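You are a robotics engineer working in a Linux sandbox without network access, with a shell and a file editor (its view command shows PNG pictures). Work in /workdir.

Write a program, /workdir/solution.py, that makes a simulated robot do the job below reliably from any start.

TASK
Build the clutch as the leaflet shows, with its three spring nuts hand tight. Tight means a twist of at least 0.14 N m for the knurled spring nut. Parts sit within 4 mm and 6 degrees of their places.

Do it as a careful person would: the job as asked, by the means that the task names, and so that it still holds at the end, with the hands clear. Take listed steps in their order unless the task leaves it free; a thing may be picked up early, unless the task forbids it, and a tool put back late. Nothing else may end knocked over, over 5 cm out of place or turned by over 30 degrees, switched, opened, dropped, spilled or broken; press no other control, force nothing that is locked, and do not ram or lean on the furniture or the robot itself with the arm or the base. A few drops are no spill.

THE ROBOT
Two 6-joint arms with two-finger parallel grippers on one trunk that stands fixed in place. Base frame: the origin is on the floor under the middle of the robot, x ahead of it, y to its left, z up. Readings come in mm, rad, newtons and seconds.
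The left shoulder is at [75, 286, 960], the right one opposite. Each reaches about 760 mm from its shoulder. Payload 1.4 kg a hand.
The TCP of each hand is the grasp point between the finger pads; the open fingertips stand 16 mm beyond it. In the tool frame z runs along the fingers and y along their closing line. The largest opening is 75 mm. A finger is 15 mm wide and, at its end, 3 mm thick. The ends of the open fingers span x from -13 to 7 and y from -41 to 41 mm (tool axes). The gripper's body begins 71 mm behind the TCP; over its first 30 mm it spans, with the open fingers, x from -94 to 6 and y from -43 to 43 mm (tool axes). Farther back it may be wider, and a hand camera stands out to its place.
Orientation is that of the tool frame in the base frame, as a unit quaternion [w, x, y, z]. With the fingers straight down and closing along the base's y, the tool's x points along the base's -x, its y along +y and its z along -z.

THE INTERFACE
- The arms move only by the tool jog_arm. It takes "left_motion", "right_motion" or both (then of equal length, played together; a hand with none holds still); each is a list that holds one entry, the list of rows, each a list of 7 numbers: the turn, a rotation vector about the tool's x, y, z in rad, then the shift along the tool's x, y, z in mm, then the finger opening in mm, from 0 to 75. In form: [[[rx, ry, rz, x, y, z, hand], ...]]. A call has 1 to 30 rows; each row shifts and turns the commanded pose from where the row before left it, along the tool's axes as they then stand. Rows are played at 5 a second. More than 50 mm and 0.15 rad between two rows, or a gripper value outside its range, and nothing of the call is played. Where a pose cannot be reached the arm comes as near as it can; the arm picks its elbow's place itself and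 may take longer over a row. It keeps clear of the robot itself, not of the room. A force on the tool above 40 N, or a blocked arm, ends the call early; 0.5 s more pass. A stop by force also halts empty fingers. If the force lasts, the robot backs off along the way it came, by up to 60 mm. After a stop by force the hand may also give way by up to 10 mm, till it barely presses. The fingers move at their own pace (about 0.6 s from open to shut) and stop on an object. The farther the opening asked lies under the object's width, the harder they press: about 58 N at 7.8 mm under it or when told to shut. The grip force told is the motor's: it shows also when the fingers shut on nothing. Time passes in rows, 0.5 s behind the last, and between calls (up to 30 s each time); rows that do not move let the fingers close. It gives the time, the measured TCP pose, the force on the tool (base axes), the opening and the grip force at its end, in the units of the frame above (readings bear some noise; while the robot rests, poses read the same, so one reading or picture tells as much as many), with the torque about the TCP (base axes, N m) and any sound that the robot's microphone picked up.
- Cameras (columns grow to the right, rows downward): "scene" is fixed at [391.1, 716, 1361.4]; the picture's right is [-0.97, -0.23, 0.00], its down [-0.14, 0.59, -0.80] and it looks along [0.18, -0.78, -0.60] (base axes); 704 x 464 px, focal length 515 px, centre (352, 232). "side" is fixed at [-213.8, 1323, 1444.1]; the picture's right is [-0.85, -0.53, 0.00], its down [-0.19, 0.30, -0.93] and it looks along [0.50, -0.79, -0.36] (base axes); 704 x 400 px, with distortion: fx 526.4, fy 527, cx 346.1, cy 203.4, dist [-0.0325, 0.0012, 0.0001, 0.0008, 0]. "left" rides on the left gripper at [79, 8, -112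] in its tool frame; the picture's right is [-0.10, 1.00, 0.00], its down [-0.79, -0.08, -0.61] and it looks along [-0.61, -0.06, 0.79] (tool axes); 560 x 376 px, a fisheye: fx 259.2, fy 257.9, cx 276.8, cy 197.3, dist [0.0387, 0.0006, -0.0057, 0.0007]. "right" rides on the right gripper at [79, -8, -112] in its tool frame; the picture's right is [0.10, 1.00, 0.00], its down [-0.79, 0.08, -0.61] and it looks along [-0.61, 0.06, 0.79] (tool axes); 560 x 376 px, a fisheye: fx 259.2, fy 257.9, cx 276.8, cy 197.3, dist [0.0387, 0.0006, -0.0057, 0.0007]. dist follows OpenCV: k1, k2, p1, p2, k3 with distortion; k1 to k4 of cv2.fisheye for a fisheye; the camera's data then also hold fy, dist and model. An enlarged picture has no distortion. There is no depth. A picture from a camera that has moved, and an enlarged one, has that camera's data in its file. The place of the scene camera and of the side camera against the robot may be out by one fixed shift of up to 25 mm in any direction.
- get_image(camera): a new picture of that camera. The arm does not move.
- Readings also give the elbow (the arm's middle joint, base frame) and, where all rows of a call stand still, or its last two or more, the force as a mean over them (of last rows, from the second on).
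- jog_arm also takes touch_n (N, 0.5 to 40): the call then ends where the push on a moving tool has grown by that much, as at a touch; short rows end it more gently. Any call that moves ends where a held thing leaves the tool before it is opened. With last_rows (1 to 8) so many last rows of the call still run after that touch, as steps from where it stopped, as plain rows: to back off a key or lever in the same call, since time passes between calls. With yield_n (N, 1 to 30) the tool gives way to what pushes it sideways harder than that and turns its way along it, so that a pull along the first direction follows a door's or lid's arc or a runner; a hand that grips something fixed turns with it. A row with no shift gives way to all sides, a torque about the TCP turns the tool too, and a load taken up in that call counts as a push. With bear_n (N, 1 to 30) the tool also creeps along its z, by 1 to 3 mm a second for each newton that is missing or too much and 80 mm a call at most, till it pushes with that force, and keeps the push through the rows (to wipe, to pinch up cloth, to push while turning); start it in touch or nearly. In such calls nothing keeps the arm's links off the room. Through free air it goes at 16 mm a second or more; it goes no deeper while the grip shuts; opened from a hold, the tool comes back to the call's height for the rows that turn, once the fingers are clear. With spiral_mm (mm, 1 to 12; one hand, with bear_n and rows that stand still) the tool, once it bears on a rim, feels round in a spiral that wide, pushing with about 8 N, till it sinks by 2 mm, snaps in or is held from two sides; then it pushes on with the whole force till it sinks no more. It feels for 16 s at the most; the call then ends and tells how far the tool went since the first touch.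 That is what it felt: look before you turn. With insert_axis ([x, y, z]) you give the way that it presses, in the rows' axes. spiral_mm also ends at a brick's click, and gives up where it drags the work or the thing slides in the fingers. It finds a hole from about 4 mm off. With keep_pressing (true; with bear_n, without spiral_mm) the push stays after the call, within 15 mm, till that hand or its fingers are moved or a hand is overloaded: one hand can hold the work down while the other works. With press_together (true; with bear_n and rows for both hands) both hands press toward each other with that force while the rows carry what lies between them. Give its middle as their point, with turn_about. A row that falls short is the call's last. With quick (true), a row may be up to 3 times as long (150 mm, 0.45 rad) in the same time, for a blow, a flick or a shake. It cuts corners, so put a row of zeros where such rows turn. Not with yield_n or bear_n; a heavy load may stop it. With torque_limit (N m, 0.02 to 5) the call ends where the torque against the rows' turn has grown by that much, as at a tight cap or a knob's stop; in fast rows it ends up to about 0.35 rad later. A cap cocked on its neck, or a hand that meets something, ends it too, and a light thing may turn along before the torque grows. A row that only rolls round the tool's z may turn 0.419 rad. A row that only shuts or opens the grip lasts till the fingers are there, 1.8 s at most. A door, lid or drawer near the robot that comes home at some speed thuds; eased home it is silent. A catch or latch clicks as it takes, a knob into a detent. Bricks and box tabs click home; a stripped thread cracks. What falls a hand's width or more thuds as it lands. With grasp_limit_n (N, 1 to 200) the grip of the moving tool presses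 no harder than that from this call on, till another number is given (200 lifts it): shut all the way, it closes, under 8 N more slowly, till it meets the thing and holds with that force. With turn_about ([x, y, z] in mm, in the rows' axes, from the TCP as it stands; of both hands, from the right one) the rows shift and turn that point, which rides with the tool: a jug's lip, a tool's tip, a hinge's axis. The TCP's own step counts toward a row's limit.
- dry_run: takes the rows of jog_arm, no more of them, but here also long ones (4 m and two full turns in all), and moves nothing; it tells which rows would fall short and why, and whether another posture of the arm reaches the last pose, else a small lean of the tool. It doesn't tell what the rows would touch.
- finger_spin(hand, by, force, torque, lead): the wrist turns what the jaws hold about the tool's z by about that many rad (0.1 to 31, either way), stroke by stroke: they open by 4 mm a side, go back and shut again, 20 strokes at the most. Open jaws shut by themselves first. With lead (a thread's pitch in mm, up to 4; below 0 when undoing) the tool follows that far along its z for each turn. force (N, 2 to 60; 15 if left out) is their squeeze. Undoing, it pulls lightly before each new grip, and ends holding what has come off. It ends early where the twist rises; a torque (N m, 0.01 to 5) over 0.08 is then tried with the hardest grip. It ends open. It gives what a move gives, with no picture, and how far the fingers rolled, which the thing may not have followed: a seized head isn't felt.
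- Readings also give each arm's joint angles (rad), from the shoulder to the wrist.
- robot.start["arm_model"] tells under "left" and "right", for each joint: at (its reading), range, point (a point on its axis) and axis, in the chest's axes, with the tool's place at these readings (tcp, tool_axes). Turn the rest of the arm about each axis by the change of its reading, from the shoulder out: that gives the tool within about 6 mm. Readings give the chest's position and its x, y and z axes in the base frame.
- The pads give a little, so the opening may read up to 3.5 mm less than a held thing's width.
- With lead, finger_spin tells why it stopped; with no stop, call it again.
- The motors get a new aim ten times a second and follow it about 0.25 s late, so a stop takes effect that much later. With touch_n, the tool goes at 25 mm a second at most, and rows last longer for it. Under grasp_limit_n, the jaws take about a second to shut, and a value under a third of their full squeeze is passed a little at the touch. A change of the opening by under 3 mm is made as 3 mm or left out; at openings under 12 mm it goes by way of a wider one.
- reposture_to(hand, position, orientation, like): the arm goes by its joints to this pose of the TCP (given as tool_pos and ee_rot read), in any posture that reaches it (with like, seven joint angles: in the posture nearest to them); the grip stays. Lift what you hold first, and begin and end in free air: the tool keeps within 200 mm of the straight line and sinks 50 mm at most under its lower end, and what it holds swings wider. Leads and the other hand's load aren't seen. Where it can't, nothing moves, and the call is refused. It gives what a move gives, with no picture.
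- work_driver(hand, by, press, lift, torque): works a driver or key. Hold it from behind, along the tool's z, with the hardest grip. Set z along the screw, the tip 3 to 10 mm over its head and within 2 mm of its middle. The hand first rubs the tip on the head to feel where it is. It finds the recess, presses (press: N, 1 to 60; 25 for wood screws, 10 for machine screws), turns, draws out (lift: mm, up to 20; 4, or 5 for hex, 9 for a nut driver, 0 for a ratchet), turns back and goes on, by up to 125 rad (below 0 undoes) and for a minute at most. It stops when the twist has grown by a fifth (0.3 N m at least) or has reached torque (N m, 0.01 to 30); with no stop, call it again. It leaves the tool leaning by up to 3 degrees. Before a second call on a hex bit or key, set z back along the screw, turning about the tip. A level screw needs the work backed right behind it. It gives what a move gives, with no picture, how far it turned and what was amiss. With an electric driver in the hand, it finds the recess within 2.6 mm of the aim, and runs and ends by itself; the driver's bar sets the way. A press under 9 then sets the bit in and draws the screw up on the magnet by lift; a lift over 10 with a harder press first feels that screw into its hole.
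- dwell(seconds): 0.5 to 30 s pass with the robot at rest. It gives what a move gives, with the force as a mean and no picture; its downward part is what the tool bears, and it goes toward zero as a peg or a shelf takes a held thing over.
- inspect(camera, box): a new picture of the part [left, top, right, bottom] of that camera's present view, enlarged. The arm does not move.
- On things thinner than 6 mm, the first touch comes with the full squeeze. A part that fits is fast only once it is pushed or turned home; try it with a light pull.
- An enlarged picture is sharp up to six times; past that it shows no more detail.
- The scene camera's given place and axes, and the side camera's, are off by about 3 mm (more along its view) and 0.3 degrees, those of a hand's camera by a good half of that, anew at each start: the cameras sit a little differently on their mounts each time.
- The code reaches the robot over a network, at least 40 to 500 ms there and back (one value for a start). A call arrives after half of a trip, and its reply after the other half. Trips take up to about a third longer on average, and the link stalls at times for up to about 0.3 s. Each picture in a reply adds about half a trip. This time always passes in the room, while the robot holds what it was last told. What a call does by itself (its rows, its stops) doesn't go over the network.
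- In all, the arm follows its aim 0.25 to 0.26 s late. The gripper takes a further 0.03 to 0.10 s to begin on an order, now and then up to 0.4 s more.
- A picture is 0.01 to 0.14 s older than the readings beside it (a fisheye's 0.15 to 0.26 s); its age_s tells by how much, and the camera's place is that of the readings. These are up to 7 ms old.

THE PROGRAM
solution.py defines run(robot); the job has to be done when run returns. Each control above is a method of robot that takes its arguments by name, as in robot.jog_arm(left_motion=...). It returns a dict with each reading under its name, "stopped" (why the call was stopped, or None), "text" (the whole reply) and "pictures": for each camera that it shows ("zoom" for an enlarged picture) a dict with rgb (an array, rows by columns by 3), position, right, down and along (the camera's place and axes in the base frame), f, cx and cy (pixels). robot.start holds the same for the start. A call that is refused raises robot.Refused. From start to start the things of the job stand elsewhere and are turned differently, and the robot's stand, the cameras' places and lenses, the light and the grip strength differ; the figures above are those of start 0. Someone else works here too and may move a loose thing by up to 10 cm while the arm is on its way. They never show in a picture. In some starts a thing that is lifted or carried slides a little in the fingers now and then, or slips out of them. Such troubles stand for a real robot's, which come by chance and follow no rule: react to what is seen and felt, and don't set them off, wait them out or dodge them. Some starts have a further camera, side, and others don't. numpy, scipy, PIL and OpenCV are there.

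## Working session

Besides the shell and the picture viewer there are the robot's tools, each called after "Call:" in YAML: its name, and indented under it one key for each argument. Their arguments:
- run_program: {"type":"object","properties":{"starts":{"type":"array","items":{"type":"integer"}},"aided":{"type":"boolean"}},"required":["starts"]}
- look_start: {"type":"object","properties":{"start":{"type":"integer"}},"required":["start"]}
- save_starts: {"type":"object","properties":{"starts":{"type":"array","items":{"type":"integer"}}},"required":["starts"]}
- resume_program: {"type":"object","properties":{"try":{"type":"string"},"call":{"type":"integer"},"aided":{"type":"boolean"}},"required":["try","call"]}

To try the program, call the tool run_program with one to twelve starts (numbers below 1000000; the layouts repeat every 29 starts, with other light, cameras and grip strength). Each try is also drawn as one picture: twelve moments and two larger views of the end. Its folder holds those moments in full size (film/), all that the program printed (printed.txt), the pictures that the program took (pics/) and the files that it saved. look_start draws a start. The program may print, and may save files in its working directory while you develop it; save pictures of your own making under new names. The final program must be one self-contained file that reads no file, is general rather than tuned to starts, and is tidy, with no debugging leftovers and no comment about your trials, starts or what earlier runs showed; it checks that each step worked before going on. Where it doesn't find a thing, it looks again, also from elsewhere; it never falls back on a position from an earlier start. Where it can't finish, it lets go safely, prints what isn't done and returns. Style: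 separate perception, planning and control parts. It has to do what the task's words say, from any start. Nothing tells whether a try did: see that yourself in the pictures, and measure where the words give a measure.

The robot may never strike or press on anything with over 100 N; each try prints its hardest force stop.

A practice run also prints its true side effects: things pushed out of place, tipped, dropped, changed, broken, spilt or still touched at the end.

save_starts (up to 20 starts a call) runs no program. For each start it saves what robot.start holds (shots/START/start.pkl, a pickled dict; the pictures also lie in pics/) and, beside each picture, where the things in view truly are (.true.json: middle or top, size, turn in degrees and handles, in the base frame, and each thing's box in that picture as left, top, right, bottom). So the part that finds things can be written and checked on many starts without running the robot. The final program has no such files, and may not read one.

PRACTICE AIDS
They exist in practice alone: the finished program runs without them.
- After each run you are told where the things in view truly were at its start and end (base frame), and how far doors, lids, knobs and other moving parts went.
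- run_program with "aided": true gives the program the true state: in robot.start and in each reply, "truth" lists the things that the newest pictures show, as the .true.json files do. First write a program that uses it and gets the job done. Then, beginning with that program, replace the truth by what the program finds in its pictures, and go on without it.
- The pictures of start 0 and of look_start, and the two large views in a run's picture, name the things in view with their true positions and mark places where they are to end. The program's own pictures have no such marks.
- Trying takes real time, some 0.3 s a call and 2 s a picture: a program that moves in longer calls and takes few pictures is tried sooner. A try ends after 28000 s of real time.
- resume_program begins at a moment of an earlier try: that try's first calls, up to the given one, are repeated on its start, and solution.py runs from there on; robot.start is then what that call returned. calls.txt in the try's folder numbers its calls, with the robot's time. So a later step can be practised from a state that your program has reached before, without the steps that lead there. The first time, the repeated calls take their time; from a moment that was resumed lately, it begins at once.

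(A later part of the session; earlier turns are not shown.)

```bash
cd /workdir && cat src/j_job.py src/i_work.py
```

```text
from i_work import *


# ======================================================================================
# THE JOB
# ======================================================================================
class Hopeless(Exception):
    """The job cannot be finished."""


class Job:
    def __init__(self, robot):
        self.rig = Rig(robot)
        self.world = World(self.rig.estimator)
        self.scout = Scout(self.rig, self.world)
        self.planner = Planner(self.rig.arms.values(), self.world)
        self.worker = Worker(self.rig, self.world, self.scout, self.planner)
        self.lost_at = None

    def choose(self, shape):
        """The handiest loose part of a shape; the bench is searched if one was lost or none is known."""
        world, near, self.lost_at = self.world, self.lost_at, None
        known = any(thing.shape is shape for thing in world.loose)
        if near is not None or not known:
            self.scout.search([shape], near, rounds=1 if known else 3)
        things = [thing for thing in world.loose if thing.shape is shape]
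        if not things:
            raise Hopeless(f"no {shape.name} was found")
        return min(things, key=lambda thing: (not world.on_clutch(thing), thing.failures,
                                              world.rest_height(thing) is None, -thing.middle[1]))

    @staticmethod
    def guesses(shape, seat, release):
        """Poses that a part may have after it was let go: in its seat, stuck at the entry, or jammed askew."""
        home = frame(seat[:3, 3], rot_z(yaw_of(release)))
        rise = max(min(ENTRIES[shape][0], release[2, 3]) - seat[2, 3], 3.0)
        poses = [home, shifted(home, rise * UP)]
        if shape in PLATES:
            poses += [turned(shifted(home, rise / 2 * UP), rise / 115 * heading(a)) for a in np.arange(6) * np.pi / 3]
        if shape is SPRING:
            poses += [home @ frame(R=rot_z(a)) for a in rad([120, -120])]
        return poses

    def confirm(self, arm, thing, seat, release):
        """The pose in the basket of a part that has left the hand there; it must be in its seat."""
        world, shape, pose = self.world, thing.shape, None
        world.forget(thing)
        for aside in (0, 45, -45):
            found = self.scout.find_seated(arm, shape, self.guesses(shape, seat, release), aside)
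            tell("seated", world, thing, world.basket @ seat)  # DEV
            if at_home(found, seat):
                return found
            pose = pose if found is None else found
        if pose is None:
            raise Lost(f"the {shape.name} is not in its seat", world.basket[:3, 3])
        thing.pose = world.basket @ pose
        world.loose.append(thing)
        raise Trouble(f"the {shape.name} has not gone home")

    def screw_down(self, nut, pose):
        """Run a nut down its stud and tighten it, until it is both tight and seen to be down."""
        seat = frame([*pose[:2, 3], NUT_SEAT])
        for _ in range(4):
            nut.pose = self.world.basket @ frame([*seat[:2, 3], pose[2, 3]])
            try:
                arm, tool, stroke = self.worker.run_down(nut)
                tight = self.worker.tighten(arm, tool, nut.pose[:3, 3], stroke)
            except Trouble as trouble:
                log("TROUBLE", trouble)  # DEV
                arm, tight = self.scout.nearest_arm(nut.middle), False
            self.worker.withdraw()
            self.world.forget(nut)
            pose = self.scout.find_seated(arm, NUT, [shifted(seat, h * UP) for h in (0, 3, 6)], 0)
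            log("TIGHT", tight)  # DEV
            if pose is None:
                raise Lost("a nut has come off its stud", nut.middle)
            if tight and abs(pose[2, 3] - NUT_SEAT) < 1.2:
                return seat
        raise Hopeless("a nut does not go down its stud")

    def try_part(self, thing, seat):
        """Move a part once, into its seat or to where it can be gripped better."""
        world, shape = self.world, thing.shape
        self.scout.study(thing)
        move, rest = self.planner.next_move(thing, seat)
        if move is None:
            raise Trouble(f"the {shape.name} cannot be gripped")
        log("MOVE", shape.name, fpose(thing.pose), move.arm.name, "cost", move.cost, "pitch %.0f" % deg(np.arccos(-move.pick.tool[2, 2])), "rest", rest is not None and fpose(rest))  # DEV
        self.worker.pick(move, thing)
        if rest is not None:
            return self.worker.put_down(move.arm, thing, move.width, rest)
        try:
            release = self.worker.insert(move.arm, thing, move.width, seat)
        except Lost:
            release = inv(world.basket) @ world.part
            if norm((release - seat)[:2, 3]) > 12:
                raise
            self.worker.withdraw()
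        pose = self.confirm(move.arm, thing, seat, release)
        if shape is NUT:
            seat = pose = self.screw_down(thing, frame([*seat[:2, 3], pose[2, 3]]))
        world.built.append((shape, frame([*pose[:2, 3], seat[2, 3]], rot_z(yaw_of(pose)))))

    def recover(self, thing, trouble):
        """Free the hands after a step went wrong, and note where to look for a part that was lost."""
        for _ in range(3):
            log("TROUBLE", trouble)  # DEV
            if isinstance(trouble, Lost):
                self.world.forget(thing)
                self.lost_at = trouble.place
            try:
                for arm in self.rig.arms.values():
                    if arm.load:
                        self.worker.unload(arm, thing)
                return self.worker.withdraw()
            except Trouble as further:
                trouble = further
        raise Hopeless(str(trouble))

    def fit_next(self):
        count = len(self.world.built)
        for _ in range(12):
            thing = None
            try:
                thing = self.choose(LEAFLET[count])
                self.try_part(thing, self.planner.seat(thing.shape))
            except Trouble as trouble:
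                if thing:
                    thing.failures += 1
                self.recover(thing, trouble)
            if len(self.world.built) > count:
                return
        raise Hopeless(f"the {LEAFLET[count].name} could not be fitted")

    def assemble(self):
        while len(self.world.built) < len(LEAFLET):
            checkpoint(self, len(self.world.built))  # DEV
            self.fit_next()

    def clear_hands(self):
        for arm in self.rig.arms.values():
            try:
                arm.park()
            except Trouble as trouble:
                print(trouble)


def run(robot):
    job = Job(robot)
    try:
        job.scout.survey()
        log("SURVEYED", "missing", [s.name for s in job.world.missing(KINDS)])  # DEV
        job.assemble()
    except (Trouble, Hopeless) as trouble:
        log("GAVE UP", trouble)  # DEV
        left = collections.Counter(shape.name for shape in LEAFLET[len(job.world.built):])
        print(f"Not done, as {trouble}. Not fitted:", ", ".join(f"{count} x {name}" for name, count in left.items()))
    job.clear_hands()
from h_look import *


# ======================================================================================
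# CONTROL 3: picking, placing and turning
# ======================================================================================
SQUEEZE = {FRICTION: 25.0, STEEL: 25.0, PRESSURE: 50.0, LIFTER: 30.0, CUP: 30.0, SPRING: 25.0, NUT: 30.0}
RUNNING_SQUEEZE, TIGHTENING_SQUEEZE, TIGHT_TWIST = 14.0, 55.0, 0.22
# For each part: the height at which it first meets the clutch, and how well (mm, degrees) it is lined up there.
ENTRIES = {FRICTION: (WALL_TOP, 0.55, 0.6), STEEL: (WALL_TOP, 0.55, 0.8), LIFTER: (BOSS_TOP, 0.5, 1.5),
           PRESSURE: (HUB_TOP, 0.5, 0.6), CUP: (STUD_TOP, 0.5, 1.2), SPRING: (CUP_SEAT + CUP.height, 0.6, 1.2),
           NUT: (STUD_TOP, 0.4, 0.8)}


class Worker:
    def __init__(self, rig, world, scout, planner):
        self.rig, self.world, self.scout, self.planner = rig, world, scout, planner
        self.estimator = rig.estimator

    def approach(self, arm, thing, tool, opening, look):
        """Bring the open fingers down around the followed thing, looking at it on the way; tool is the planned pose."""
        world, planned = self.world, thing.pose

        def goal(height=0.0):
            return shifted(thing.shape.untwisted(world.part, planned) @ inv(planned) @ tool, height * UP)
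        tips = lowest(tool, hand(round(opening)).corners[:2].reshape(-1, 3))
        above = 7.0 + (thing.shape.bounds(planned)[:, 2].max() - tips if thing.shape is not PRESSURE else 11.0)
        arm.travel(goal(above + 40), opening)
        seen = look()
        arm.shift(arm.miss(goal(above + 2), PAD))
        arm.hang = arm.read[2, 3] - arm.command[2, 3]
        if not {True: True, False: False, None: seen}[look()]:
            raise Lost(f"the {thing.shape.name} is no longer where it was", thing.middle)
        arm.settle(goal(above), PAD, 1.0, 4.0, 1.0)
        arm.lower(goal(), PAD, 5.0)
        before = goal()
        if look() is False or norm(offset(goal(), before)[:3]) > 4:
            raise Trouble(f"the {thing.shape.name} moved as the fingers came down")
        if not arm.settle(goal(), PAD, 1.0, 1.0, 1.2, tries=5) and norm(arm.miss(goal(), PAD)[:3]) > 2.5:
            raise Trouble(f"the fingers did not get around the {thing.shape.name}")

    def pick(self, move, thing):
        arm, world = move.arm, self.world
        way = max(thing.shape.ways_up(thing.pose), key=lambda pose: pose[:3, 2] @ move.pick.part[:3, 2])
        if way is not thing.pose:
            self.estimator.reference["part"] = self.estimator.reference["part"] @ inv(thing.pose) @ way
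            thing.pose = world.part
        self.approach(arm, thing, move.pick.tool, move.pick.opening, lambda: world.sight(self.scout.part_view(arm.name), thing))
        tell("before grip", world, thing)  # DEV
        arm.set_opening(0.0, grasp_limit_n=SQUEEZE[thing.shape])
        log("grip", arm.gap, "expected", move.width)  # DEV
        if not -4.0 < arm.gap - move.width < 2.5:
            arm.set_opening(move.pick.opening)
            world.unfollow()
            raise Trouble(f"the grip on the {thing.shape.name} failed")
        self.estimator.hand_over(arm)
        self.estimator.loosen("part", world.slip([0.4, 1.2, 0.4], [2.0, 1.0, 2.0]))
        arm.load, arm.load_gap = thing.shape, arm.gap
        arm.shift(45 * UP, 6.0)
        if world.sight(self.scout.part_view(arm.name, 14.0), thing) is False:
            raise Trouble(f"the {thing.shape.name} does not sit well in the hand")
        log("in hand", fmt(offset(thing.shape.untwisted(self.estimator.local("part"), inv(move.pick.tool) @ thing.pose), inv(move.pick.tool) @ thing.pose)))  # DEV

    def aim(self, hold, wanted):
        """The tool pose that gives the held part a wanted pose, and the part's foot in the tool's frame."""
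        held = self.world.followed.shape.untwisted(self.estimator.local("part"), inv(hold.tool) @ hold.part)
        return wanted @ inv(held), held[:3, 3]

    def let_go(self, arm, opening):
        """Open the fingers and rise clear; the part stays on the map where it was."""
        self.estimator.hand_over(None)
        arm.load = None
        arm.set_opening(opening)
        arm.shift((30 + max(arm.pressing, 0)) * UP, 5.0)

    def withdraw(self):
        """Take empty hands straight up out of the work."""
        self.world.unfollow()
        for arm in self.rig.arms.values():
            if lowest(arm.pose, arm.outline) < TABLE_Z + STUD_TOP + 20:
                if arm.opening == 0 and arm.gap > 1:
                    arm.set_opening(arm.gap + 8.0)
                arm.shift((30 + max(arm.pressing, 0)) * UP, 5.0)

    def put_down(self, arm, thing, width, rest):
        """Set the held thing down at a resting pose on the bench."""
        hold = self.planner.placing(arm, thing, width, rest=rest)
        if hold is None:
            raise Trouble(f"the {thing.shape.name} cannot be put down as it sits in the hand")
        arm.travel(self.aim(hold, shifted(hold.part, 20 * UP))[0])
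        self.scout.sight_fixtures(arm, rest[:3, 3])
        self.world.sight(self.scout.part_view(arm.name), thing)
        arm.settle(*self.aim(hold, shifted(hold.part, 10 * UP)), 2.0, 4.0, 1.2)
        arm.lower(*self.aim(hold, shifted(hold.part, -0.7 * UP)), most=4.0)
        self.let_go(arm, hold.opening)
        self.world.unfollow()
        thing.pose = shifted(rest, 0.0) if tilt_of(rest) < 0.1 and not thing.shape.period else thing.pose
        tell("put down", self.world, thing)  # DEV

    def unload(self, arm, thing):
        """Get a part out of the hand after a mishap: upright if it can be, else gently on free ground as it is."""
        world, shape = self.world, thing.shape
        arm.shift(40 * UP, 5.0)
        self.estimator.loosen("part", world.slip(3.0, 10.0))
        if arm.gap > 6 and world.sight(self.scout.part_view(arm.name, 20.0), thing):
            for rest in self.planner.standing(thing):
                if self.planner.placing(arm, thing, arm.gap + 1.0, rest=rest):
                    return self.put_down(arm, thing, arm.gap + 1.0, rest)
        hanging = shape in PLATES and arm.gap < 6
        if hanging:
            world.assume_hanging()
        spot, tool = self.planner.dumping(arm, thing, rad(25) * hanging)
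        if tool is None:
            raise Trouble(f"there is no place to put the {shape.name} down")
        arm.travel(shifted(tool, 25 * UP))
        arm.lower(shifted(tool, -10 * hanging * UP), PAD, most=5.0)
        self.let_go(arm, min(arm.gap + 15.0, 75.0))
        raise Lost(f"the {shape.name} had to be laid down", spot)

    def line_up(self, arm, hold, wanted, cameras):
        """Hold the part at a pose in the basket's frame, as pictures taken at rest confirm."""
        _, across, turn_deg = ENTRIES[self.world.followed.shape]
        for _ in range(5):
            arm.settle(*self.aim(hold, self.world.basket @ wanted), across, 2.5, turn_deg)
            if not self.scout.watch(arm, cameras):
                raise Trouble("the part in the hand cannot be seen")
            miss = arm.miss(*self.aim(hold, self.world.basket @ wanted))
            log("  lined", fmt(miss))  # DEV
            if norm(miss[:2]) < across + 0.15 and norm(miss[3:]) < rad(1.3 * turn_deg):
                return
            cameras = ()

    def insert(self, arm, thing, width, seat):
        """Lower the held part into its seat as far as the fingers allow, and tell the pose at which it was let go."""
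        world, shape = self.world, thing.shape
        hold = self.planner.placing(arm, thing, width, seat=seat)
        if hold is None:
            raise Trouble(f"the {shape.name} cannot be seated as it sits in the hand")
        release, entry = inv(world.basket) @ hold.part, ENTRIES[shape][0]
        log("placing", fpose(release), "pitch %.0f" % deg(np.arccos(-hold.tool[2, 2])), "cost", hold.cost)  # DEV

        def at(height, aside=(0.0, 0.0)):
            return frame([*(release[:2, 3] + aside), height], release[:3, :3])
        high = self.aim(hold, world.basket @ at(STUD_TOP + 10))[0]
        self.scout.post_witness(arm, [shifted(high, 60 * UP), hold.tool])
        arm.travel(high)
        self.scout.watch(arm, (arm.other.name,))
        hover = max(entry + 5.0, release[2, 3])
        if hover < STUD_TOP:
            arm.settle(*self.aim(hold, world.basket @ at(STUD_TOP + 8)), 1.0, 4.0, 1.2)
            arm.lower(*self.aim(hold, world.basket @ at(hover + 1.0)), 7.0)
        outward = apply(frame(R=world.basket[:3, :3].T), unit(hold.tool[:3, 1] @ skew(UP)))[:2]
        for aside in (0.0, 0.0, 1.0, -1.0, 2.0, -2.0):
            self.line_up(arm, hold, at(hover, aside * outward), (arm.other.name,))
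            left = arm.lower(*self.aim(hold, world.basket @ at(release[2, 3] - (shape is NUT), aside * outward)), patience=6)
            tell("lowered", world, thing)  # DEV
            if release[2, 3] + left < max(entry - 1.5, release[2, 3] + 2.0) + (shape is NUT) and (shape is not CUP or left < 6):
                break
            log("BLOCKED", left)  # DEV
            arm.shift((hover - release[2, 3] - left + arm.pressing + 14) * UP, 5.0)
            self.estimator.loosen("part", world.slip(0.7, 2.0))
        else:
            raise Trouble(f"the {shape.name} does not go in")
        if shape is NUT:
            arm.play(self.turn_commands(arm, world.part[:3, 3], rad(-40), rad(5)))
        else:
            world.sight(self.scout.part_view(arm.name), thing)
        release = inv(world.basket) @ world.part
        log("release", fpose(release))  # DEV
        self.let_go(arm, hold.opening)
        return release

    @staticmethod
    def turn_commands(arm, axis_point, angle, step):
        """Commands that turn the tool about the vertical through a point, and follow a thread of 1 mm."""
        start, lag = arm.pose, offset(arm.command, arm.read)
        count = int(np.ceil(abs(angle) / step))
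        turns = angle * np.arange(1, count + 1) / count
        return [nudged(arm.reading_for(shifted(turned(start, a * UP, axis_point), a / (2 * np.pi) * UP)), lag) for a in turns]

    def reach_nut(self, nut):
        """Bring open fingers around a nut on its stud, at the start of a stroke; tell the arm, the grip and the stroke."""
        arm, grip, stroke = self.planner.strokes(nut)
        if arm is None:
            raise Trouble("a nut is out of reach")
        log("strokes", arm.name, "pitch %.0f" % deg(np.arccos(-grip[2, 2])), "stroke %.0f" % deg(stroke))  # DEV
        nut.pose = frame(nut.pose[:3, 3])
        tool = nut.pose @ grip
        self.scout.post_witness(arm, [shifted(tool, 60 * UP), tool, turned(tool, -stroke * UP, nut.pose[:3, 3])])
        self.world.loose.append(nut)
        self.estimator.track("part", nut.pose, spread([0.5, 0.5, 1.5], [0.5, 0.5, 0.1]))
        self.world.followed = nut
        self.approach(arm, nut, tool, NUT_OPENING, lambda: bool(self.scout.watch(arm)) or None)
        return arm, grip, stroke

    def run_down(self, nut):
        """Turn a nut down its stud with a light grip, stroke by stroke, until it no longer sinks."""
        arm, grip, stroke = self.reach_nut(nut)
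        foot, start = self.world.part[:3, 3], self.world.part[2, 3]
        turned_by = 0.0
        while turned_by < 2 * np.pi * (start - TABLE_Z - NUT_SEAT + 0.3):
            there = self.turn_commands(arm, foot, -stroke, 0.135)
            back = [shifted(pose, -stroke / (2 * np.pi) * UP * (i + 1) / len(there)) for i, pose in enumerate(there[-2::-1] + [arm.command])]
            commands = [arm.command] + there + there[-1:] * 2 + back + back[-1:]
            openings = [0.0] * (len(there) + 2) + [NUT_OPENING] * (len(back) + 2)
            if arm.play(commands, openings, grasp_limit_n=RUNNING_SQUEEZE):
                raise Trouble("a stroke on a nut was cut short")
            turned_by += stroke - rad(3)
            foot[2] = max(start - turned_by / (2 * np.pi), TABLE_Z + NUT_SEAT)
            log("  stroke", "%.0f" % deg(turned_by), fmt(arm.miss(frame(foot) @ grip, PAD)))  # DEV
            arm.settle(frame(foot) @ grip, PAD, 1.5, 2.0, 2.5, tries=3)
        self.world.followed.pose = frame(foot)
        tell("run down", self.world, nut)  # DEV
        return arm, frame(foot) @ grip, stroke

    def tighten(self, arm, tool, foot, stroke):
        """Turn with a hard grip until the twist stops the hand twice in a row; tell if it did."""
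        stops = 0
        for _ in range(14):
            arm.settle(tool, PAD, 1.0, 1.5, 2.5, tries=4)
            arm.set_opening(0.0, grasp_limit_n=TIGHTENING_SQUEEZE)
            start = arm.pose
            reason = arm.play(self.turn_commands(arm, foot, -min(stroke, rad(59)), rad(2)), torque_limit=TIGHT_TWIST)
            log("  tighten", reason and reason[11:17], "turned %.1f" % deg(offset(arm.pose, start)[5]), "gap", arm.gap, "torque", LAST[0][arm.name + "_wrist_torque"])  # DEV
            tell("tightened", self.world, self.world.followed)  # DEV
            stops = stops + 1 if reason and "torque" in reason else 0
            arm.set_opening(NUT_OPENING)
            if stops == 2:
                return True
            arm.play(self.turn_commands(arm, foot, offset(tool, arm.pose)[5], 0.1))
        return False
```

```bash
cd /workdir && cat src/h_look.py src/g_control.py
```

```text
from g_control import *


# ======================================================================================
# CONTROL 2: going to look
# ======================================================================================
BENCH = np.array([600.0, 0.0, TABLE_Z]), (220, 300)
TRAY_ASIDE = 255.0


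def disc(centre, radius, heights=(0.0,)):
    return np.array([centre + polar(radius, a, z) for a in np.arange(12) * np.pi / 6 for z in heights])


def at_home(pose, seat):
    return pose is not None and norm(pose[:2, 3] - seat[:2, 3]) < 3 and abs(pose[2, 3] - seat[2, 3]) < 2.2 \
        and tilt_of(pose) < rad(4)


class Scout:
    def __init__(self, rig, world):
        self.rig, self.world = rig, world

    def look_from(self, arm, target, radius, distance, elevation_deg=90.0, aside_deg=0.0):
        """Bring a hand's camera over a target, or toward the arm's own base and aside from there."""
        wished = sightline(arm.azimuth_of(target) + np.pi + rad(aside_deg), rad(elevation_deg))
        pose = viewpoint(arm, target, radius, wished, distance)
        if pose is None:
            raise Trouble(f"the {arm.name} hand has no place to look from")
        arm.travel(pose)

    def basket_view(self, camera, padding=6.0):
        return self.rig.zoom(camera, disc(self.world.basket[:3, 3], 68, (35, 95)), padding)

    def find_basket(self):
        for camera in ("scene", "right", "left", "side"):
            if camera in self.rig.arms:
                self.look_from(self.rig.arms[camera], BENCH[0], 200, 400, 65)
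            elif camera not in self.rig.fixed:
                continue
            for guess in scan(self.rig.picture(camera), BASKET, *BENCH, rad(np.arange(0, 90, 10)), count=4):
                view = self.rig.zoom(camera, disc(guess[:3, 3], 110, (0, 90)), 5)
                if view is not None:
                    guess = scan(view, BASKET, guess[:3, 3], (24, 24), rad(np.arange(0, 90, 3)), count=1)[0]
                    if self.world.discover(view, BASKET, [turned(guess, i * np.pi / 2 * UP) for i in range(4)], 0.45):
                        return
        raise Trouble("the basket was not found")

    def calibrate(self, arm):
        """Learn an arm's errors from the basket, seen from several sides."""
        seen = 0
        for distance, elevation, aside in ((330, 65, 0), (260, 50, 40), (250, 45, -35), (300, 75, 0), (280, 55, 15)):
            self.look_from(arm, self.world.basket[:3, 3] + 50 * UP, 80, distance, elevation, aside)
            seen += bool(self.world.sight(self.basket_view(arm.name, 8 if seen else 45), BASKET))
            if seen == 3:
                return
        raise Trouble(f"the {arm.name} hand does not see the basket")

    def find_tray(self, tray, arm):
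        centre = self.world.basket[:3, 3] + [0, TRAY_ASIDE * np.sign(arm.kinematics.base[1]), 0]
        for distance, aside in ((400, 0), (450, 30), (450, -30)):
            self.look_from(arm, centre - [20, 0, 0], 185, distance, 90 - abs(aside), 3 * aside)
            view = self.rig.zoom(arm.name, disc(centre, 215), 0)
            guesses = scan(view, tray, centre, (90, 90), rad(np.arange(-15, 16, 2.5)), count=2)
            if self.world.discover(view, tray, guesses, 0.4):
                return view
        raise Trouble(f"the {tray.name} was not found")

    def examine(self, arm, centre, radius):
        """Bring the map up to date around a centre; what is new in a wide view is identified in a close one."""
        world, view = self.world, self.rig.zoom(arm.name, disc(centre, radius + 20), 0)
        if view is None:
            return
        for tray in (PARTS_TRAY, PLATE_TRAY):
            if tray in world.fixtures and norm((self.rig.estimator.pose(tray.name)[:3, 3] - centre)[:2]) < radius + 120:
                world.sight(view, tray)
        keep(f"{CALLS[0]:03d}_wide", view, solids=[(s.name, p) for s, p in world.solids()], centre=centre, radius=radius)  # DEV
        world.recheck(view)
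        self.find_plates(arm, view, centre, radius)
        self.find_small(arm, view)

    def find_plates(self, arm, view, centre, radius):
        world = self.world

        def likely(point):
            free = all(norm(point[:2] - pose[:2, 3]) > 80 for s, pose in world.solids() if s in (*PLATES, BASKET))
            return free and world.on_bench(point) and view.shows(disc(point, 56), 0.6)
        for shape in world.missing(PLATES):
            guesses = scan(view, shape, np.r_[centre[:2], TRAY_Z + 9], (radius, radius), np.arange(0, shape.period, rad(15)), 6)
            for point in (guess[:3, 3] for guess in guesses):
                if not world.missing([shape]):
                    break
                if likely(point) and not self.identify(identify_plate, arm, point, 80, world.missing(PLATES), 0.5):
                    break
        for rest in world.rests():
            if world.missing(PLATES) and likely(rest) and not world.built:
                self.identify(identify_plate, arm, rest, 80, world.missing(PLATES), 0.5)

    def find_small(self, arm, view):
        """Identify what stands out from the ground; a kind that is not missing needs a better fit."""
        world, tried = self.world, []
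        while len(tried) < 16:
            patches = [(point, kinds) for point, kinds in Contrast(view, world).patches()
                       if kinds and view.shows(disc(point, 15)) and all(norm(point - p) > 6 for p in tried)]
            if not patches:
                break
            point, kinds = patches[0]
            tried.append(point)
            kinds = [shape for shape in kinds if world.missing([shape]) or any(t.shape is shape for t in world.loose)]
            if kinds:
                self.identify(identify_small, arm, point, 36, kinds, 0.45)

    def identify(self, method, arm, point, radius, shapes, least):
        world, view = self.world, self.rig.zoom(arm.name, disc(point, radius), 0)
        if view is not None:
            keep(f"{CALLS[0]:03d}_{method.__name__}", view, solids=[(s.name, p) for s, p in self.world.solids()], point=point, shapes=[s.name for s in shapes])  # DEV
            score, thing = method(world, view, point, shapes)
            log(snap(method.__name__, view, [(thing.shape, thing.pose)] if thing else []), method.__name__, score, thing and thing.shape.name, thing and fpose(thing.pose))  # DEV
            if thing and score > (least if world.missing([thing.shape]) else 0.6):
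                world.loose.append(thing)
                return True
        return False

    def nearest_arm(self, point):
        return min(self.rig.arms.values(), key=lambda arm: norm((point - arm.kinematics.base)[:2]))

    def survey(self):
        """Find the basket and the trays, get to know both arms, and map the parts."""
        for arm in self.rig.arms.values():
            self.rig.calibrate_mount(arm)
        self.find_basket()
        for tray, arm in zip((PLATE_TRAY, PARTS_TRAY), (self.rig.arms["left"], self.rig.arms["right"])):
            arm.other.park()
            self.calibrate(arm)
            self.find_tray(tray, arm)
            self.examine(arm, self.rig.estimator.pose(tray.name)[:3, 3], 170)
        self.search(KINDS, rounds=1)
        for thing in self.world.loose:
            thing.ribs = 3.0 * (self.world.rest_height(thing) is not None)

    def search(self, shapes, near=None, rounds=2):
        """Look over the bench, first near a point if there is one, until no piece of some shapes is missing."""
        world = self.world
        parts, plates = (self.rig.estimator.pose(tray.name) for tray in (PARTS_TRAY, PLATE_TRAY))
        stations = [*apply(parts, [(-100, 90, 0), (-100, -80, 0), (70, -80, 0), (70, 90, 0), (-130, 230, 0)]),
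                    *apply(plates, [(70, -90, 0), (70, 80, 0), (-100, 80, 0), (-100, -90, 0)]), world.basket[:3, 3]]
        if near is not None:
            spot = np.r_[near[:2], TABLE_Z]
            stations = [spot] + sorted(stations, key=lambda station: norm(station - spot))
        for elevation, aside in ((90, 0), (60, 70), (60, -70))[:rounds]:
            for station in stations:
                if not world.missing(shapes):
                    return
                log("search", [s.name for s in world.missing(shapes)], np.round(station))  # DEV
                arm = self.nearest_arm(station)
                self.look_from(arm, station, 125, 310, elevation, aside)
                if norm(station - world.basket[:3, 3]) < 220:
                    world.sight(self.basket_view(arm.name), BASKET)
                self.examine(arm, station, 130)

    def part_view(self, camera, padding=9.0):
        return self.rig.zoom(camera, self.world.followed.shape.bounds(self.world.part), padding)

    def study(self, thing):
        """Look closely at a thing and its neighbours, and from more sides if it is not plain how it rests."""
        world, arm, middle = self.world, self.nearest_arm(thing.middle), thing.middle
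        world.unfollow()
        self.look_from(arm, middle, 60 + thing.shape.radius, 250, 80)
        if world.on_clutch(thing):
            world.sight(self.basket_view(arm.name), BASKET)
        self.examine(arm, np.r_[middle[:2], TABLE_Z], 60 + thing.shape.radius)
        if thing not in world.loose:
            raise Lost(f"the {thing.shape.name} is no longer where it was", middle)
        world.follow(thing)
        seen = [world.sight(self.part_view(arm.name), thing)]
        for aside in (-60, 60, 0):
            if any(seen) and (world.rest_height(thing) is not None or len(seen) > 2) \
                    and (thing.shape is not NUT or abs(thing.ribs) > 1.0):
                break
            self.look_from(arm, middle, 20 + thing.shape.radius, 190, 50 if aside else 38, aside)
            self.sight_fixtures(arm, middle)
            seen.append(world.sight(self.part_view(arm.name), thing))
        world.unfollow()
        if not any(seen):
            raise Lost(f"the {thing.shape.name} is not what it seemed", middle)
        if thing.shape is NUT and thing.ribs < 0:
            thing.pose, thing.ribs = NUT.flipped(thing.pose), -thing.ribs
        world.follow(thing)

    def sight_fixtures(self, arm, point):
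        """Tie a hand's camera to the fixtures near a point."""
        view = self.rig.zoom(arm.name, disc(np.r_[point[:2], TABLE_Z], 120), 0)
        for fixture in self.world.fixtures:
            if norm((self.rig.estimator.pose(fixture.name)[:3, 3] - point)[:2]) < (130 if fixture is BASKET else 230):
                self.world.sight(view, fixture)

    def post_witness(self, arm, tools):
        """Have the other hand's camera watch the basket, clear of an arm that will take some tool poses."""
        witness, target = arm.other, self.world.basket[:3, 3] + 75 * UP
        postures = np.vstack([arm.q, arm.postures(np.array(tools))[0]])
        postures = np.vstack([np.linspace(a, b, 4) for a, b in zip(postures, postures[1:])])
        avoided = np.vstack([arm.kinematics.skeleton(q) for q in postures])
        watching = norm(witness.camera[:3, 3] - target) < 430 and self.rig.register(witness.lens).shows(disc(target, 65))
        if not watching or apart(witness.skeleton, avoided) < ARMS_APART - 10:
            wished = sightline(np.sign(witness.kinematics.base[1]) * rad(100), rad(38))
            pose = viewpoint(witness, target, 75, wished, 290, avoided)
            witness.park() if pose is None else witness.travel(pose)

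    def watch(self, arm, cameras=()):
        """Sight the basket and the followed part from an arm's own camera and from others; count where it was seen."""
        world, thing, seen = self.world, self.world.followed, 0
        for camera in (arm.name, *cameras):
            lens = self.rig.register(self.rig.arms[camera].lens)
            if camera != arm.name and len(lens.outline(thing.shape, world.part, world.solids(but=thing))[0]) < 50:
                continue
            view = self.rig.zoom(camera, np.vstack([disc(world.basket[:3, 3], 68, (35, 95)), thing.shape.bounds(world.part)]), 5)
            if world.sight(view, BASKET):
                close_up = camera == arm.name and thing.shape not in PLATES
                seen += bool(world.sight(self.part_view(camera) if close_up else view, thing))
        return seen

    def find_seated(self, arm, shape, guesses, aside_deg):
        """The pose near one of some guesses (in the basket's frame, the likeliest first) at which a part shows best."""
        world = self.world
        self.look_from(arm, world.basket[:3, 3] + 60 * UP, 75, 215, 60, aside_deg)
        views = [view for view in map(self.basket_view, self.rig.arms) if world.sight(view, BASKET)]
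        if not views:
            raise Trouble("the basket is no longer where it was")
        for view in views:
            view.pose = self.rig.estimator.camera(view)
        keep(f"seated{len(world.built)}_{CALLS[0]}", views[0], others=[(v.camera, cv2.imencode('.png', v.rgb)[1], v.pose, v.focal, v.centre) for v in views[1:]], shape=shape.name, guesses=guesses, basket=world.basket, solids=[(s.name, p) for s, p in world.solids()])  # DEV
        covariance = spread([1.5, 1.5, 2.0], [2.5, 2.5, 90 if shape is SPRING else 2.0])
        fits = [refine(views, shape, world.basket @ guess, world.basket @ guess, covariance, world.solids(), WIDE)
                for guess in guesses]
        best = max(fits, key=lambda fit: fit.score + 0.04 * at_home(inv(world.basket) @ fit.pose, guesses[0]))
        log("seated", [snap("seated", v, [(shape, best.pose)], blockers=world.solids()) for v in views], " ".join("%.2f(%.0f,t%.0f)" % (f.quality, f.pose[2, 3] - TABLE_Z, deg(tilt_of(f.pose))) for f in fits), fpose(inv(world.basket) @ best.pose))  # DEV
        return inv(world.basket) @ best.pose if best.quality > 0.48 else None
from f_plan import *


# ======================================================================================
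# CONTROL 1: moving an arm by true poses, and taking pictures
# ======================================================================================
class Trouble(Exception):
    """A step did not work; the job looks again and tries anew."""


class Swung(Trouble):
    """The fingers have closed in on a part, but they still hold it."""


class Lost(Trouble):
    """A part is no longer where it was; it is likely to be near a place."""

    def __init__(self, message, place):
        super().__init__(message)
        self.place = place


class Arm:
    SAG = 7.0

    def __init__(self, rig, name, kinematics):
        self.rig, self.name, self.kinematics, self.estimator = rig, name, kinematics, rig.estimator
        self.read = None
        self.note(rig.robot.start)
        self.command, self.opening, self.in_step = self.read, min(self.gap, 75.0), True
        self.lens = View(name, rig.robot.start["pictures"][name])
        self.mount = inv(self.read) @ self.lens.read_pose
        self.load, self.load_gap, self.hang = None, 0.0, 0.0

    def note(self, reply):
        """Take in the readings; the joint angles are made to agree with the finer pose reading."""
        name, before = self.name, self.read
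        q = np.array(reply[name + "_joint angles"])[MOVING_JOINTS]
        position = np.array(reply[name + "_tool_pos"])
        stated = Rotation.from_quat(np.roll(reply[name + "_ee_rot"], -1)).as_matrix()
        T, J = self.kinematics.jacobian(q)
        weight = np.r_[[1 / 0.1] * 3, [1 / 0.0007] * 3]
        A = np.vstack([J * weight[:, None], np.eye(6) / 0.0007])
        q = q + np.linalg.lstsq(A, np.r_[weight * offset(frame(position, stated), T), np.zeros(6)], rcond=None)[0]
        read = frame(position, self.kinematics.forward(q)[:3, :3])
        if before is not None and not np.array_equal(q, self.q):
            moved = offset(read, before)
            self.estimator.travelled(name, norm(moved[:3]) + 200 * norm(moved[3:]), q - self.q)
        self.q, self.read, self.gap = q, read, reply[name + "_finger_gap"]

    @property
    def pose(self):
        return self.estimator.tool(self.name, self.q, self.read)

    @property
    def camera(self):
        return self.pose @ self.estimator.mount(self.name, self.mount)

    @property
    def other(self):
        return next(arm for arm in self.rig.arms.values() if arm is not self)

    @property
    def skeleton(self):
        return self.kinematics.skeleton(self.q)

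    @property
    def outline(self):
        """The outermost points of the hand and of what it holds, in the tool's frame."""
        corners = hand(round(self.gap)).corners.reshape(-1, 3)
        return np.vstack([corners, self.load.bounds(self.estimator.local("part"))]) if self.load else corners

    def azimuth_of(self, point):
        away = np.asarray(point) - self.kinematics.base
        return float(np.arctan2(away[1], away[0]))

    def postures(self, poses):
        """Roughly, the joint readings for true tool poses, and how far they are from the limits of reach."""
        x = self.estimator.state(self.name)
        poses = poses @ inv(nudged(np.eye(4), x[ArmErrors.TOOL]))
        poses[..., :3, 3] -= x[ArmErrors.BASE][:3]
        q, spare = self.kinematics.solve(poses)
        q = q - self.estimator.errors[self.name].slack(x, q)
        return q, self.kinematics.margin(q, spare)

    def reading_for(self, pose):
        """The reading at which the tool truly has a pose."""
        read = pose
        for _ in range(4):
            read = read @ inv(self.estimator.tool(self.name, self.kinematics.solve(read)[0], read)) @ pose
        return read

    def play(self, commands, openings=None, **options):
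        """Send commanded poses, in the frame of the readings, as rows; tell why they were cut short, if so."""
        openings = [self.opening] * len(commands) if openings is None else openings
        for first in range(0, len(commands), 30):
            rows, last = [], self.command
            for pose, opening in zip(commands[first:first + 30], openings[first:first + 30]):
                step = inv(last) @ pose
                rows.append([*map(float, rotvec(step[:3, :3])), *map(float, step[:3, 3]), float(opening)])
                last = pose
            reply = self.rig.move("jog_arm", **{self.name + "_motion": [rows]}, **options)
            self.command, self.opening = last, rows[-1][6]
            reason = reply["stopped"] or next((key for key in reply if "out of reach" in key), None)
            if reason:
                self.command, self.in_step = shifted(self.read, self.SAG * UP), False
            if self.load and abs(self.gap - self.load_gap) > 0.8: log("  gap", self.load_gap, self.gap)  # DEV
            self.check_load()
            if reason:
                return reason
        return None

    def check_load(self):
        if self.load and self.gap < self.load_gap - min(4.5, self.load_gap / 2):
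            load, self.load = self.load, None
            self.set_opening(self.opening)
            if self.gap < 0.6:
                raise Lost(f"the {load.name} slipped out of the {self.name} hand", self.pose[:3, 3])
            self.load, self.load_gap = load, self.gap
            raise Swung(f"the {load.name} has swung round in the {self.name} hand")

    def resume(self):
        """After a call was cut short, tie the commanded pose to the present one again."""
        if not self.in_step:
            goal = shifted(self.read, self.SAG * UP)
            try:
                self.rig.move("reposture_to", hand=self.name, position=goal[:3, 3].tolist(),
                              orientation=np.roll(Rotation.from_matrix(goal[:3, :3]).as_quat(), 1).tolist(),
                              like=np.insert(self.q, 2, 0.0).tolist())
                self.command, self.in_step = goal, True
            except Trouble as refusal:
                log("resume refused", refusal)  # DEV
                pass

    @staticmethod
    def straight(start, goal, step, turn=0.1):
        way = offset(goal, start)
        count = int(max(1, np.ceil(norm(way[:3]) / step), np.ceil(norm(way[3:]) / turn)))
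        return [nudged(start, way * (i + 1) / count) for i in range(count)]

    def swing_over(self, start, goal, step):
        """Commands along an eased line in joint space, lifted where the hand or its load would dip."""
        q = self.kinematics.solve(np.array([start, goal]))[0]
        outline = self.outline
        for count in itertools.count(2):
            t = np.linspace(0, 1, count + 1)
            postures = q[0] + np.outer(t - np.sin(2 * np.pi * t) / (8 * np.pi), q[1] - q[0])
            poses = [start, *map(self.kinematics.forward, postures[1:-1]), goal]
            hops = np.array([offset(b, a) for a, b in zip(poses, poses[1:])])
            if np.linalg.norm(hops[:, :3], axis=1).max() < step and np.linalg.norm(hops[:, 3:], axis=1).max() < 0.11:
                break
        heights = [lowest(self.estimator.tool(self.name, *pair), outline) for pair in zip(postures, poses)]
        level = min(heights[0], heights[-1], CLEAR_Z + self.SAG)
        return [shifted(pose, max(level - height, 0) * UP) for pose, height in zip(poses[1:], heights[1:])], postures

    def travel(self, goal, opening=None):
        """Rise clear of the work, swing over and come down to a true pose."""
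        for _ in range(3):
            rise, drop = (max(CLEAR_Z - lowest(pose, self.outline), 0.0) for pose in (self.pose, goal))
            if rise > 10:
                self.play(self.straight(self.command, shifted(self.command, (rise + 5) * UP), 15.0))
            self.resume()
            over = shifted(self.reading_for(shifted(goal, drop * UP)), self.SAG * UP)
            commands, postures = self.swing_over(self.command, over, 25.0 if self.load else 35.0)
            if min(apart(self.kinematics.skeleton(q), self.other.skeleton) for q in postures) < ARMS_APART - 25:
                self.other.park()
            if drop:
                commands += self.straight(over, shifted(self.reading_for(goal), self.SAG * UP), 15.0)
            commands += commands[-1:] * 2
            if not self.play(commands, None if opening is None else [opening] * len(commands)):
                log("travel", self.name, "lag", fmt(offset(self.read, self.command)), "r %.0f" % norm((self.read[:3, 3] - self.kinematics.base)[:2]))  # DEV
                self.hang = self.read[2, 3] - self.command[2, 3]
                return
        raise Trouble(f"the {self.name} arm did not get to its goal")

    def park(self):
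        spot = frame([*(self.kinematics.base[:2] + [250, 0]), TABLE_Z + 250], tool_axes(0.0, 0.0))
        if norm(offset(spot, self.pose)) > 45:
            self.travel(spot)

    def shift(self, step, pace=10.0, **options):
        """Move by a step (a shift, or a shift and a turn) from the present command."""
        commands = self.straight(self.command, nudged(self.command, np.r_[step, np.zeros(6 - len(step))]), pace)
        return self.play(commands + commands[-1:], **options)

    def set_opening(self, opening, **options):
        return self.play([self.command] * 2, [opening] * 2, **options)

    @property
    def pressing(self):
        """How much farther (mm) the command lies below the tool than when it came down through free air."""
        return self.read[2, 3] - self.command[2, 3] - self.hang

    def miss(self, goal, point):
        """What a point of the tool still has to shift, and the tool to turn, to reach a goal pose."""
        pose = self.pose
        return np.r_[apply(goal, point) - apply(pose, point), offset(goal, pose)[3:]]

    def correct(self, step, point):
        """Shift and turn the command about a point of the tool, never far from where the tool is."""
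        wanted = turned(shifted(self.command, step[:3]), step[3:], apply(self.command, point) + step[:3])
        resting = shifted(self.read, self.SAG * UP)
        limit = np.r_[[9.0] * 2, 16.0, [rad(6)] * 3] + np.abs(step) * (norm(step[:3]) > 8)
        commands = self.straight(self.command, nudged(resting, np.clip(offset(wanted, resting), -limit, limit)), 6.0, 0.05)
        if self.play(commands + commands[-1:]):
            raise Trouble(f"the {self.name} arm was stopped")

    def settle(self, goal, point, across, upright, turn_deg, tries=8):
        """Correct the command until the tool rests at a goal pose, within some tolerances; tell if it does."""
        trace = []  # DEV
        for attempt in range(tries + 1):
            miss = self.miss(goal, point)
            trace.append(fmt(miss))  # DEV
            close = norm(miss[:2]) < across and abs(miss[2]) < upright and norm(miss[3:]) < rad(turn_deg)
            if close or attempt == tries:
                log("  settle", attempt, trace[0], "->", trace[-1], "press %.1f" % self.pressing, "" if close else "UNSETTLED")  # DEV
                return close
            miss[2] *= abs(miss[2]) > 0.6 * upright
            self.correct(0.8 * miss, point)

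    def lower(self, goal, point, pace=3.0, most=7.0, patience=1):
        """Come straight down to a goal pose, pressing no farther than most; tell the height that is left.

        Where it is held up, the tool keeps feeling toward the goal's vertical for some more steps."""
        trace = []  # DEV
        for _ in range(60):
            miss = self.miss(goal, point)
            trace.append("%.1f,%.1f,%.1f/%.0f" % (*miss[:3], self.pressing))  # DEV
            patience -= self.pressing > most - 1.5
            if miss[2] > -0.7 or patience < 0:
                break
            step = miss * np.r_[[0.7 if norm(miss[:2]) > 0.3 else 0.0] * 2, 1.0, [0.5] * 3]
            step[2] = max(step[2] + np.clip(self.pressing - 1.0, 0.0, -0.6 * step[2]), -pace, self.pressing - most)
            self.correct(step, point)
        log("  lower", " ".join(trace), "turn", np.round(deg(miss[3:]), 1))  # DEV
        return -miss[2]


class Rig:
    """The robot with its two arms, its cameras and what has been learnt about them."""

    def __init__(self, robot):
        self.robot = robot
        start = robot.start
        chest = frame(start["chest position"], Rotation.from_matrix(np.array(start["chest axes"]).T).as_matrix())
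        kinematics = {name: Kinematics(start["arm_model"][name], chest) for name in ("left", "right")}
        self.estimator = Estimator(kinematics)
        self.arms = {name: Arm(self, name, k) for name, k in kinematics.items()}
        self.fixed = {name: View(name, picture) for name, picture in start["pictures"].items()
                      if name not in self.arms}

    def ask(self, tool, **arguments):
        try:
            reply = getattr(self.robot, tool)(**arguments)
        except self.robot.Refused as refusal:
            raise Trouble(f"{tool} was refused: {refusal}") from refusal
        replied(tool, reply)  # DEV
        return reply

    def move(self, tool, **arguments):
        reply = self.ask(tool, **arguments)
        for arm in self.arms.values():
            arm.note(reply)
        return reply

    def register(self, view):
        if view.camera in self.arms:
            arm = self.arms[view.camera]
            view.q, view.mount, view.read_tool = arm.q, arm.mount, arm.read
        view.pose = self.estimator.camera(view)
        view.blockers = [(hand(round(arm.gap)), arm.pose) for arm in self.arms.values()]
        return view

    def picture(self, camera):
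        return self.register(View(camera, self.ask("get_image", camera=camera)["pictures"][camera]))

    def zoom(self, camera, points, padding=8.0):
        """An enlarged picture that holds the points with some padding (mm), or None if they are out of view."""
        if camera in self.arms:
            lens, pose = self.arms[camera].lens, self.arms[camera].camera
        else:
            lens = self.fixed[camera]
            pose = self.estimator.camera(lens)
        points = np.atleast_2d(points)
        pixels = lens.project(points, pose)
        pad = padding * lens.focal[0] / np.linalg.norm(points - pose[:3, 3], axis=1).min()
        low, high = np.maximum(pixels.min(0) - pad, 0), np.minimum(pixels.max(0) + pad, lens.size)
        if (high - low).min() < 8:
            return None
        box = [int(low[0]), int(low[1]), int(np.ceil(high[0])), int(np.ceil(high[1]))]
        return self.register(View(camera, self.ask("inspect", camera=camera, box=box)["pictures"]["zoom"]))

    def calibrate_mount(self, arm):
        """Learn how a hand's camera sits from where its own fingers show."""
        fingers = Fingers(arm.gap)
        view = self.register(arm.lens)
        for _ in range(2):
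            view.blockers = []
            H = self.estimator.sighting(view, lambda x: self.estimator.tool(arm.name, arm.q, arm.read, x), ())
            fit = locate(view, fingers, arm.pose, H @ self.estimator.P @ H.T + spread(0.3, 0.05))
            if fit.quality > 0.55:
                self.estimator.see_fingers(view, fit)
            log("mount", arm.name, fit.quality, fmt(self.estimator.state(arm.name)[ArmErrors.MOUNT]))  # DEV
            view = view is arm.lens and self.zoom(arm.name, apply(arm.pose, fingers.edges(arm.mount[:3, 3])[0]), 3.0)
```

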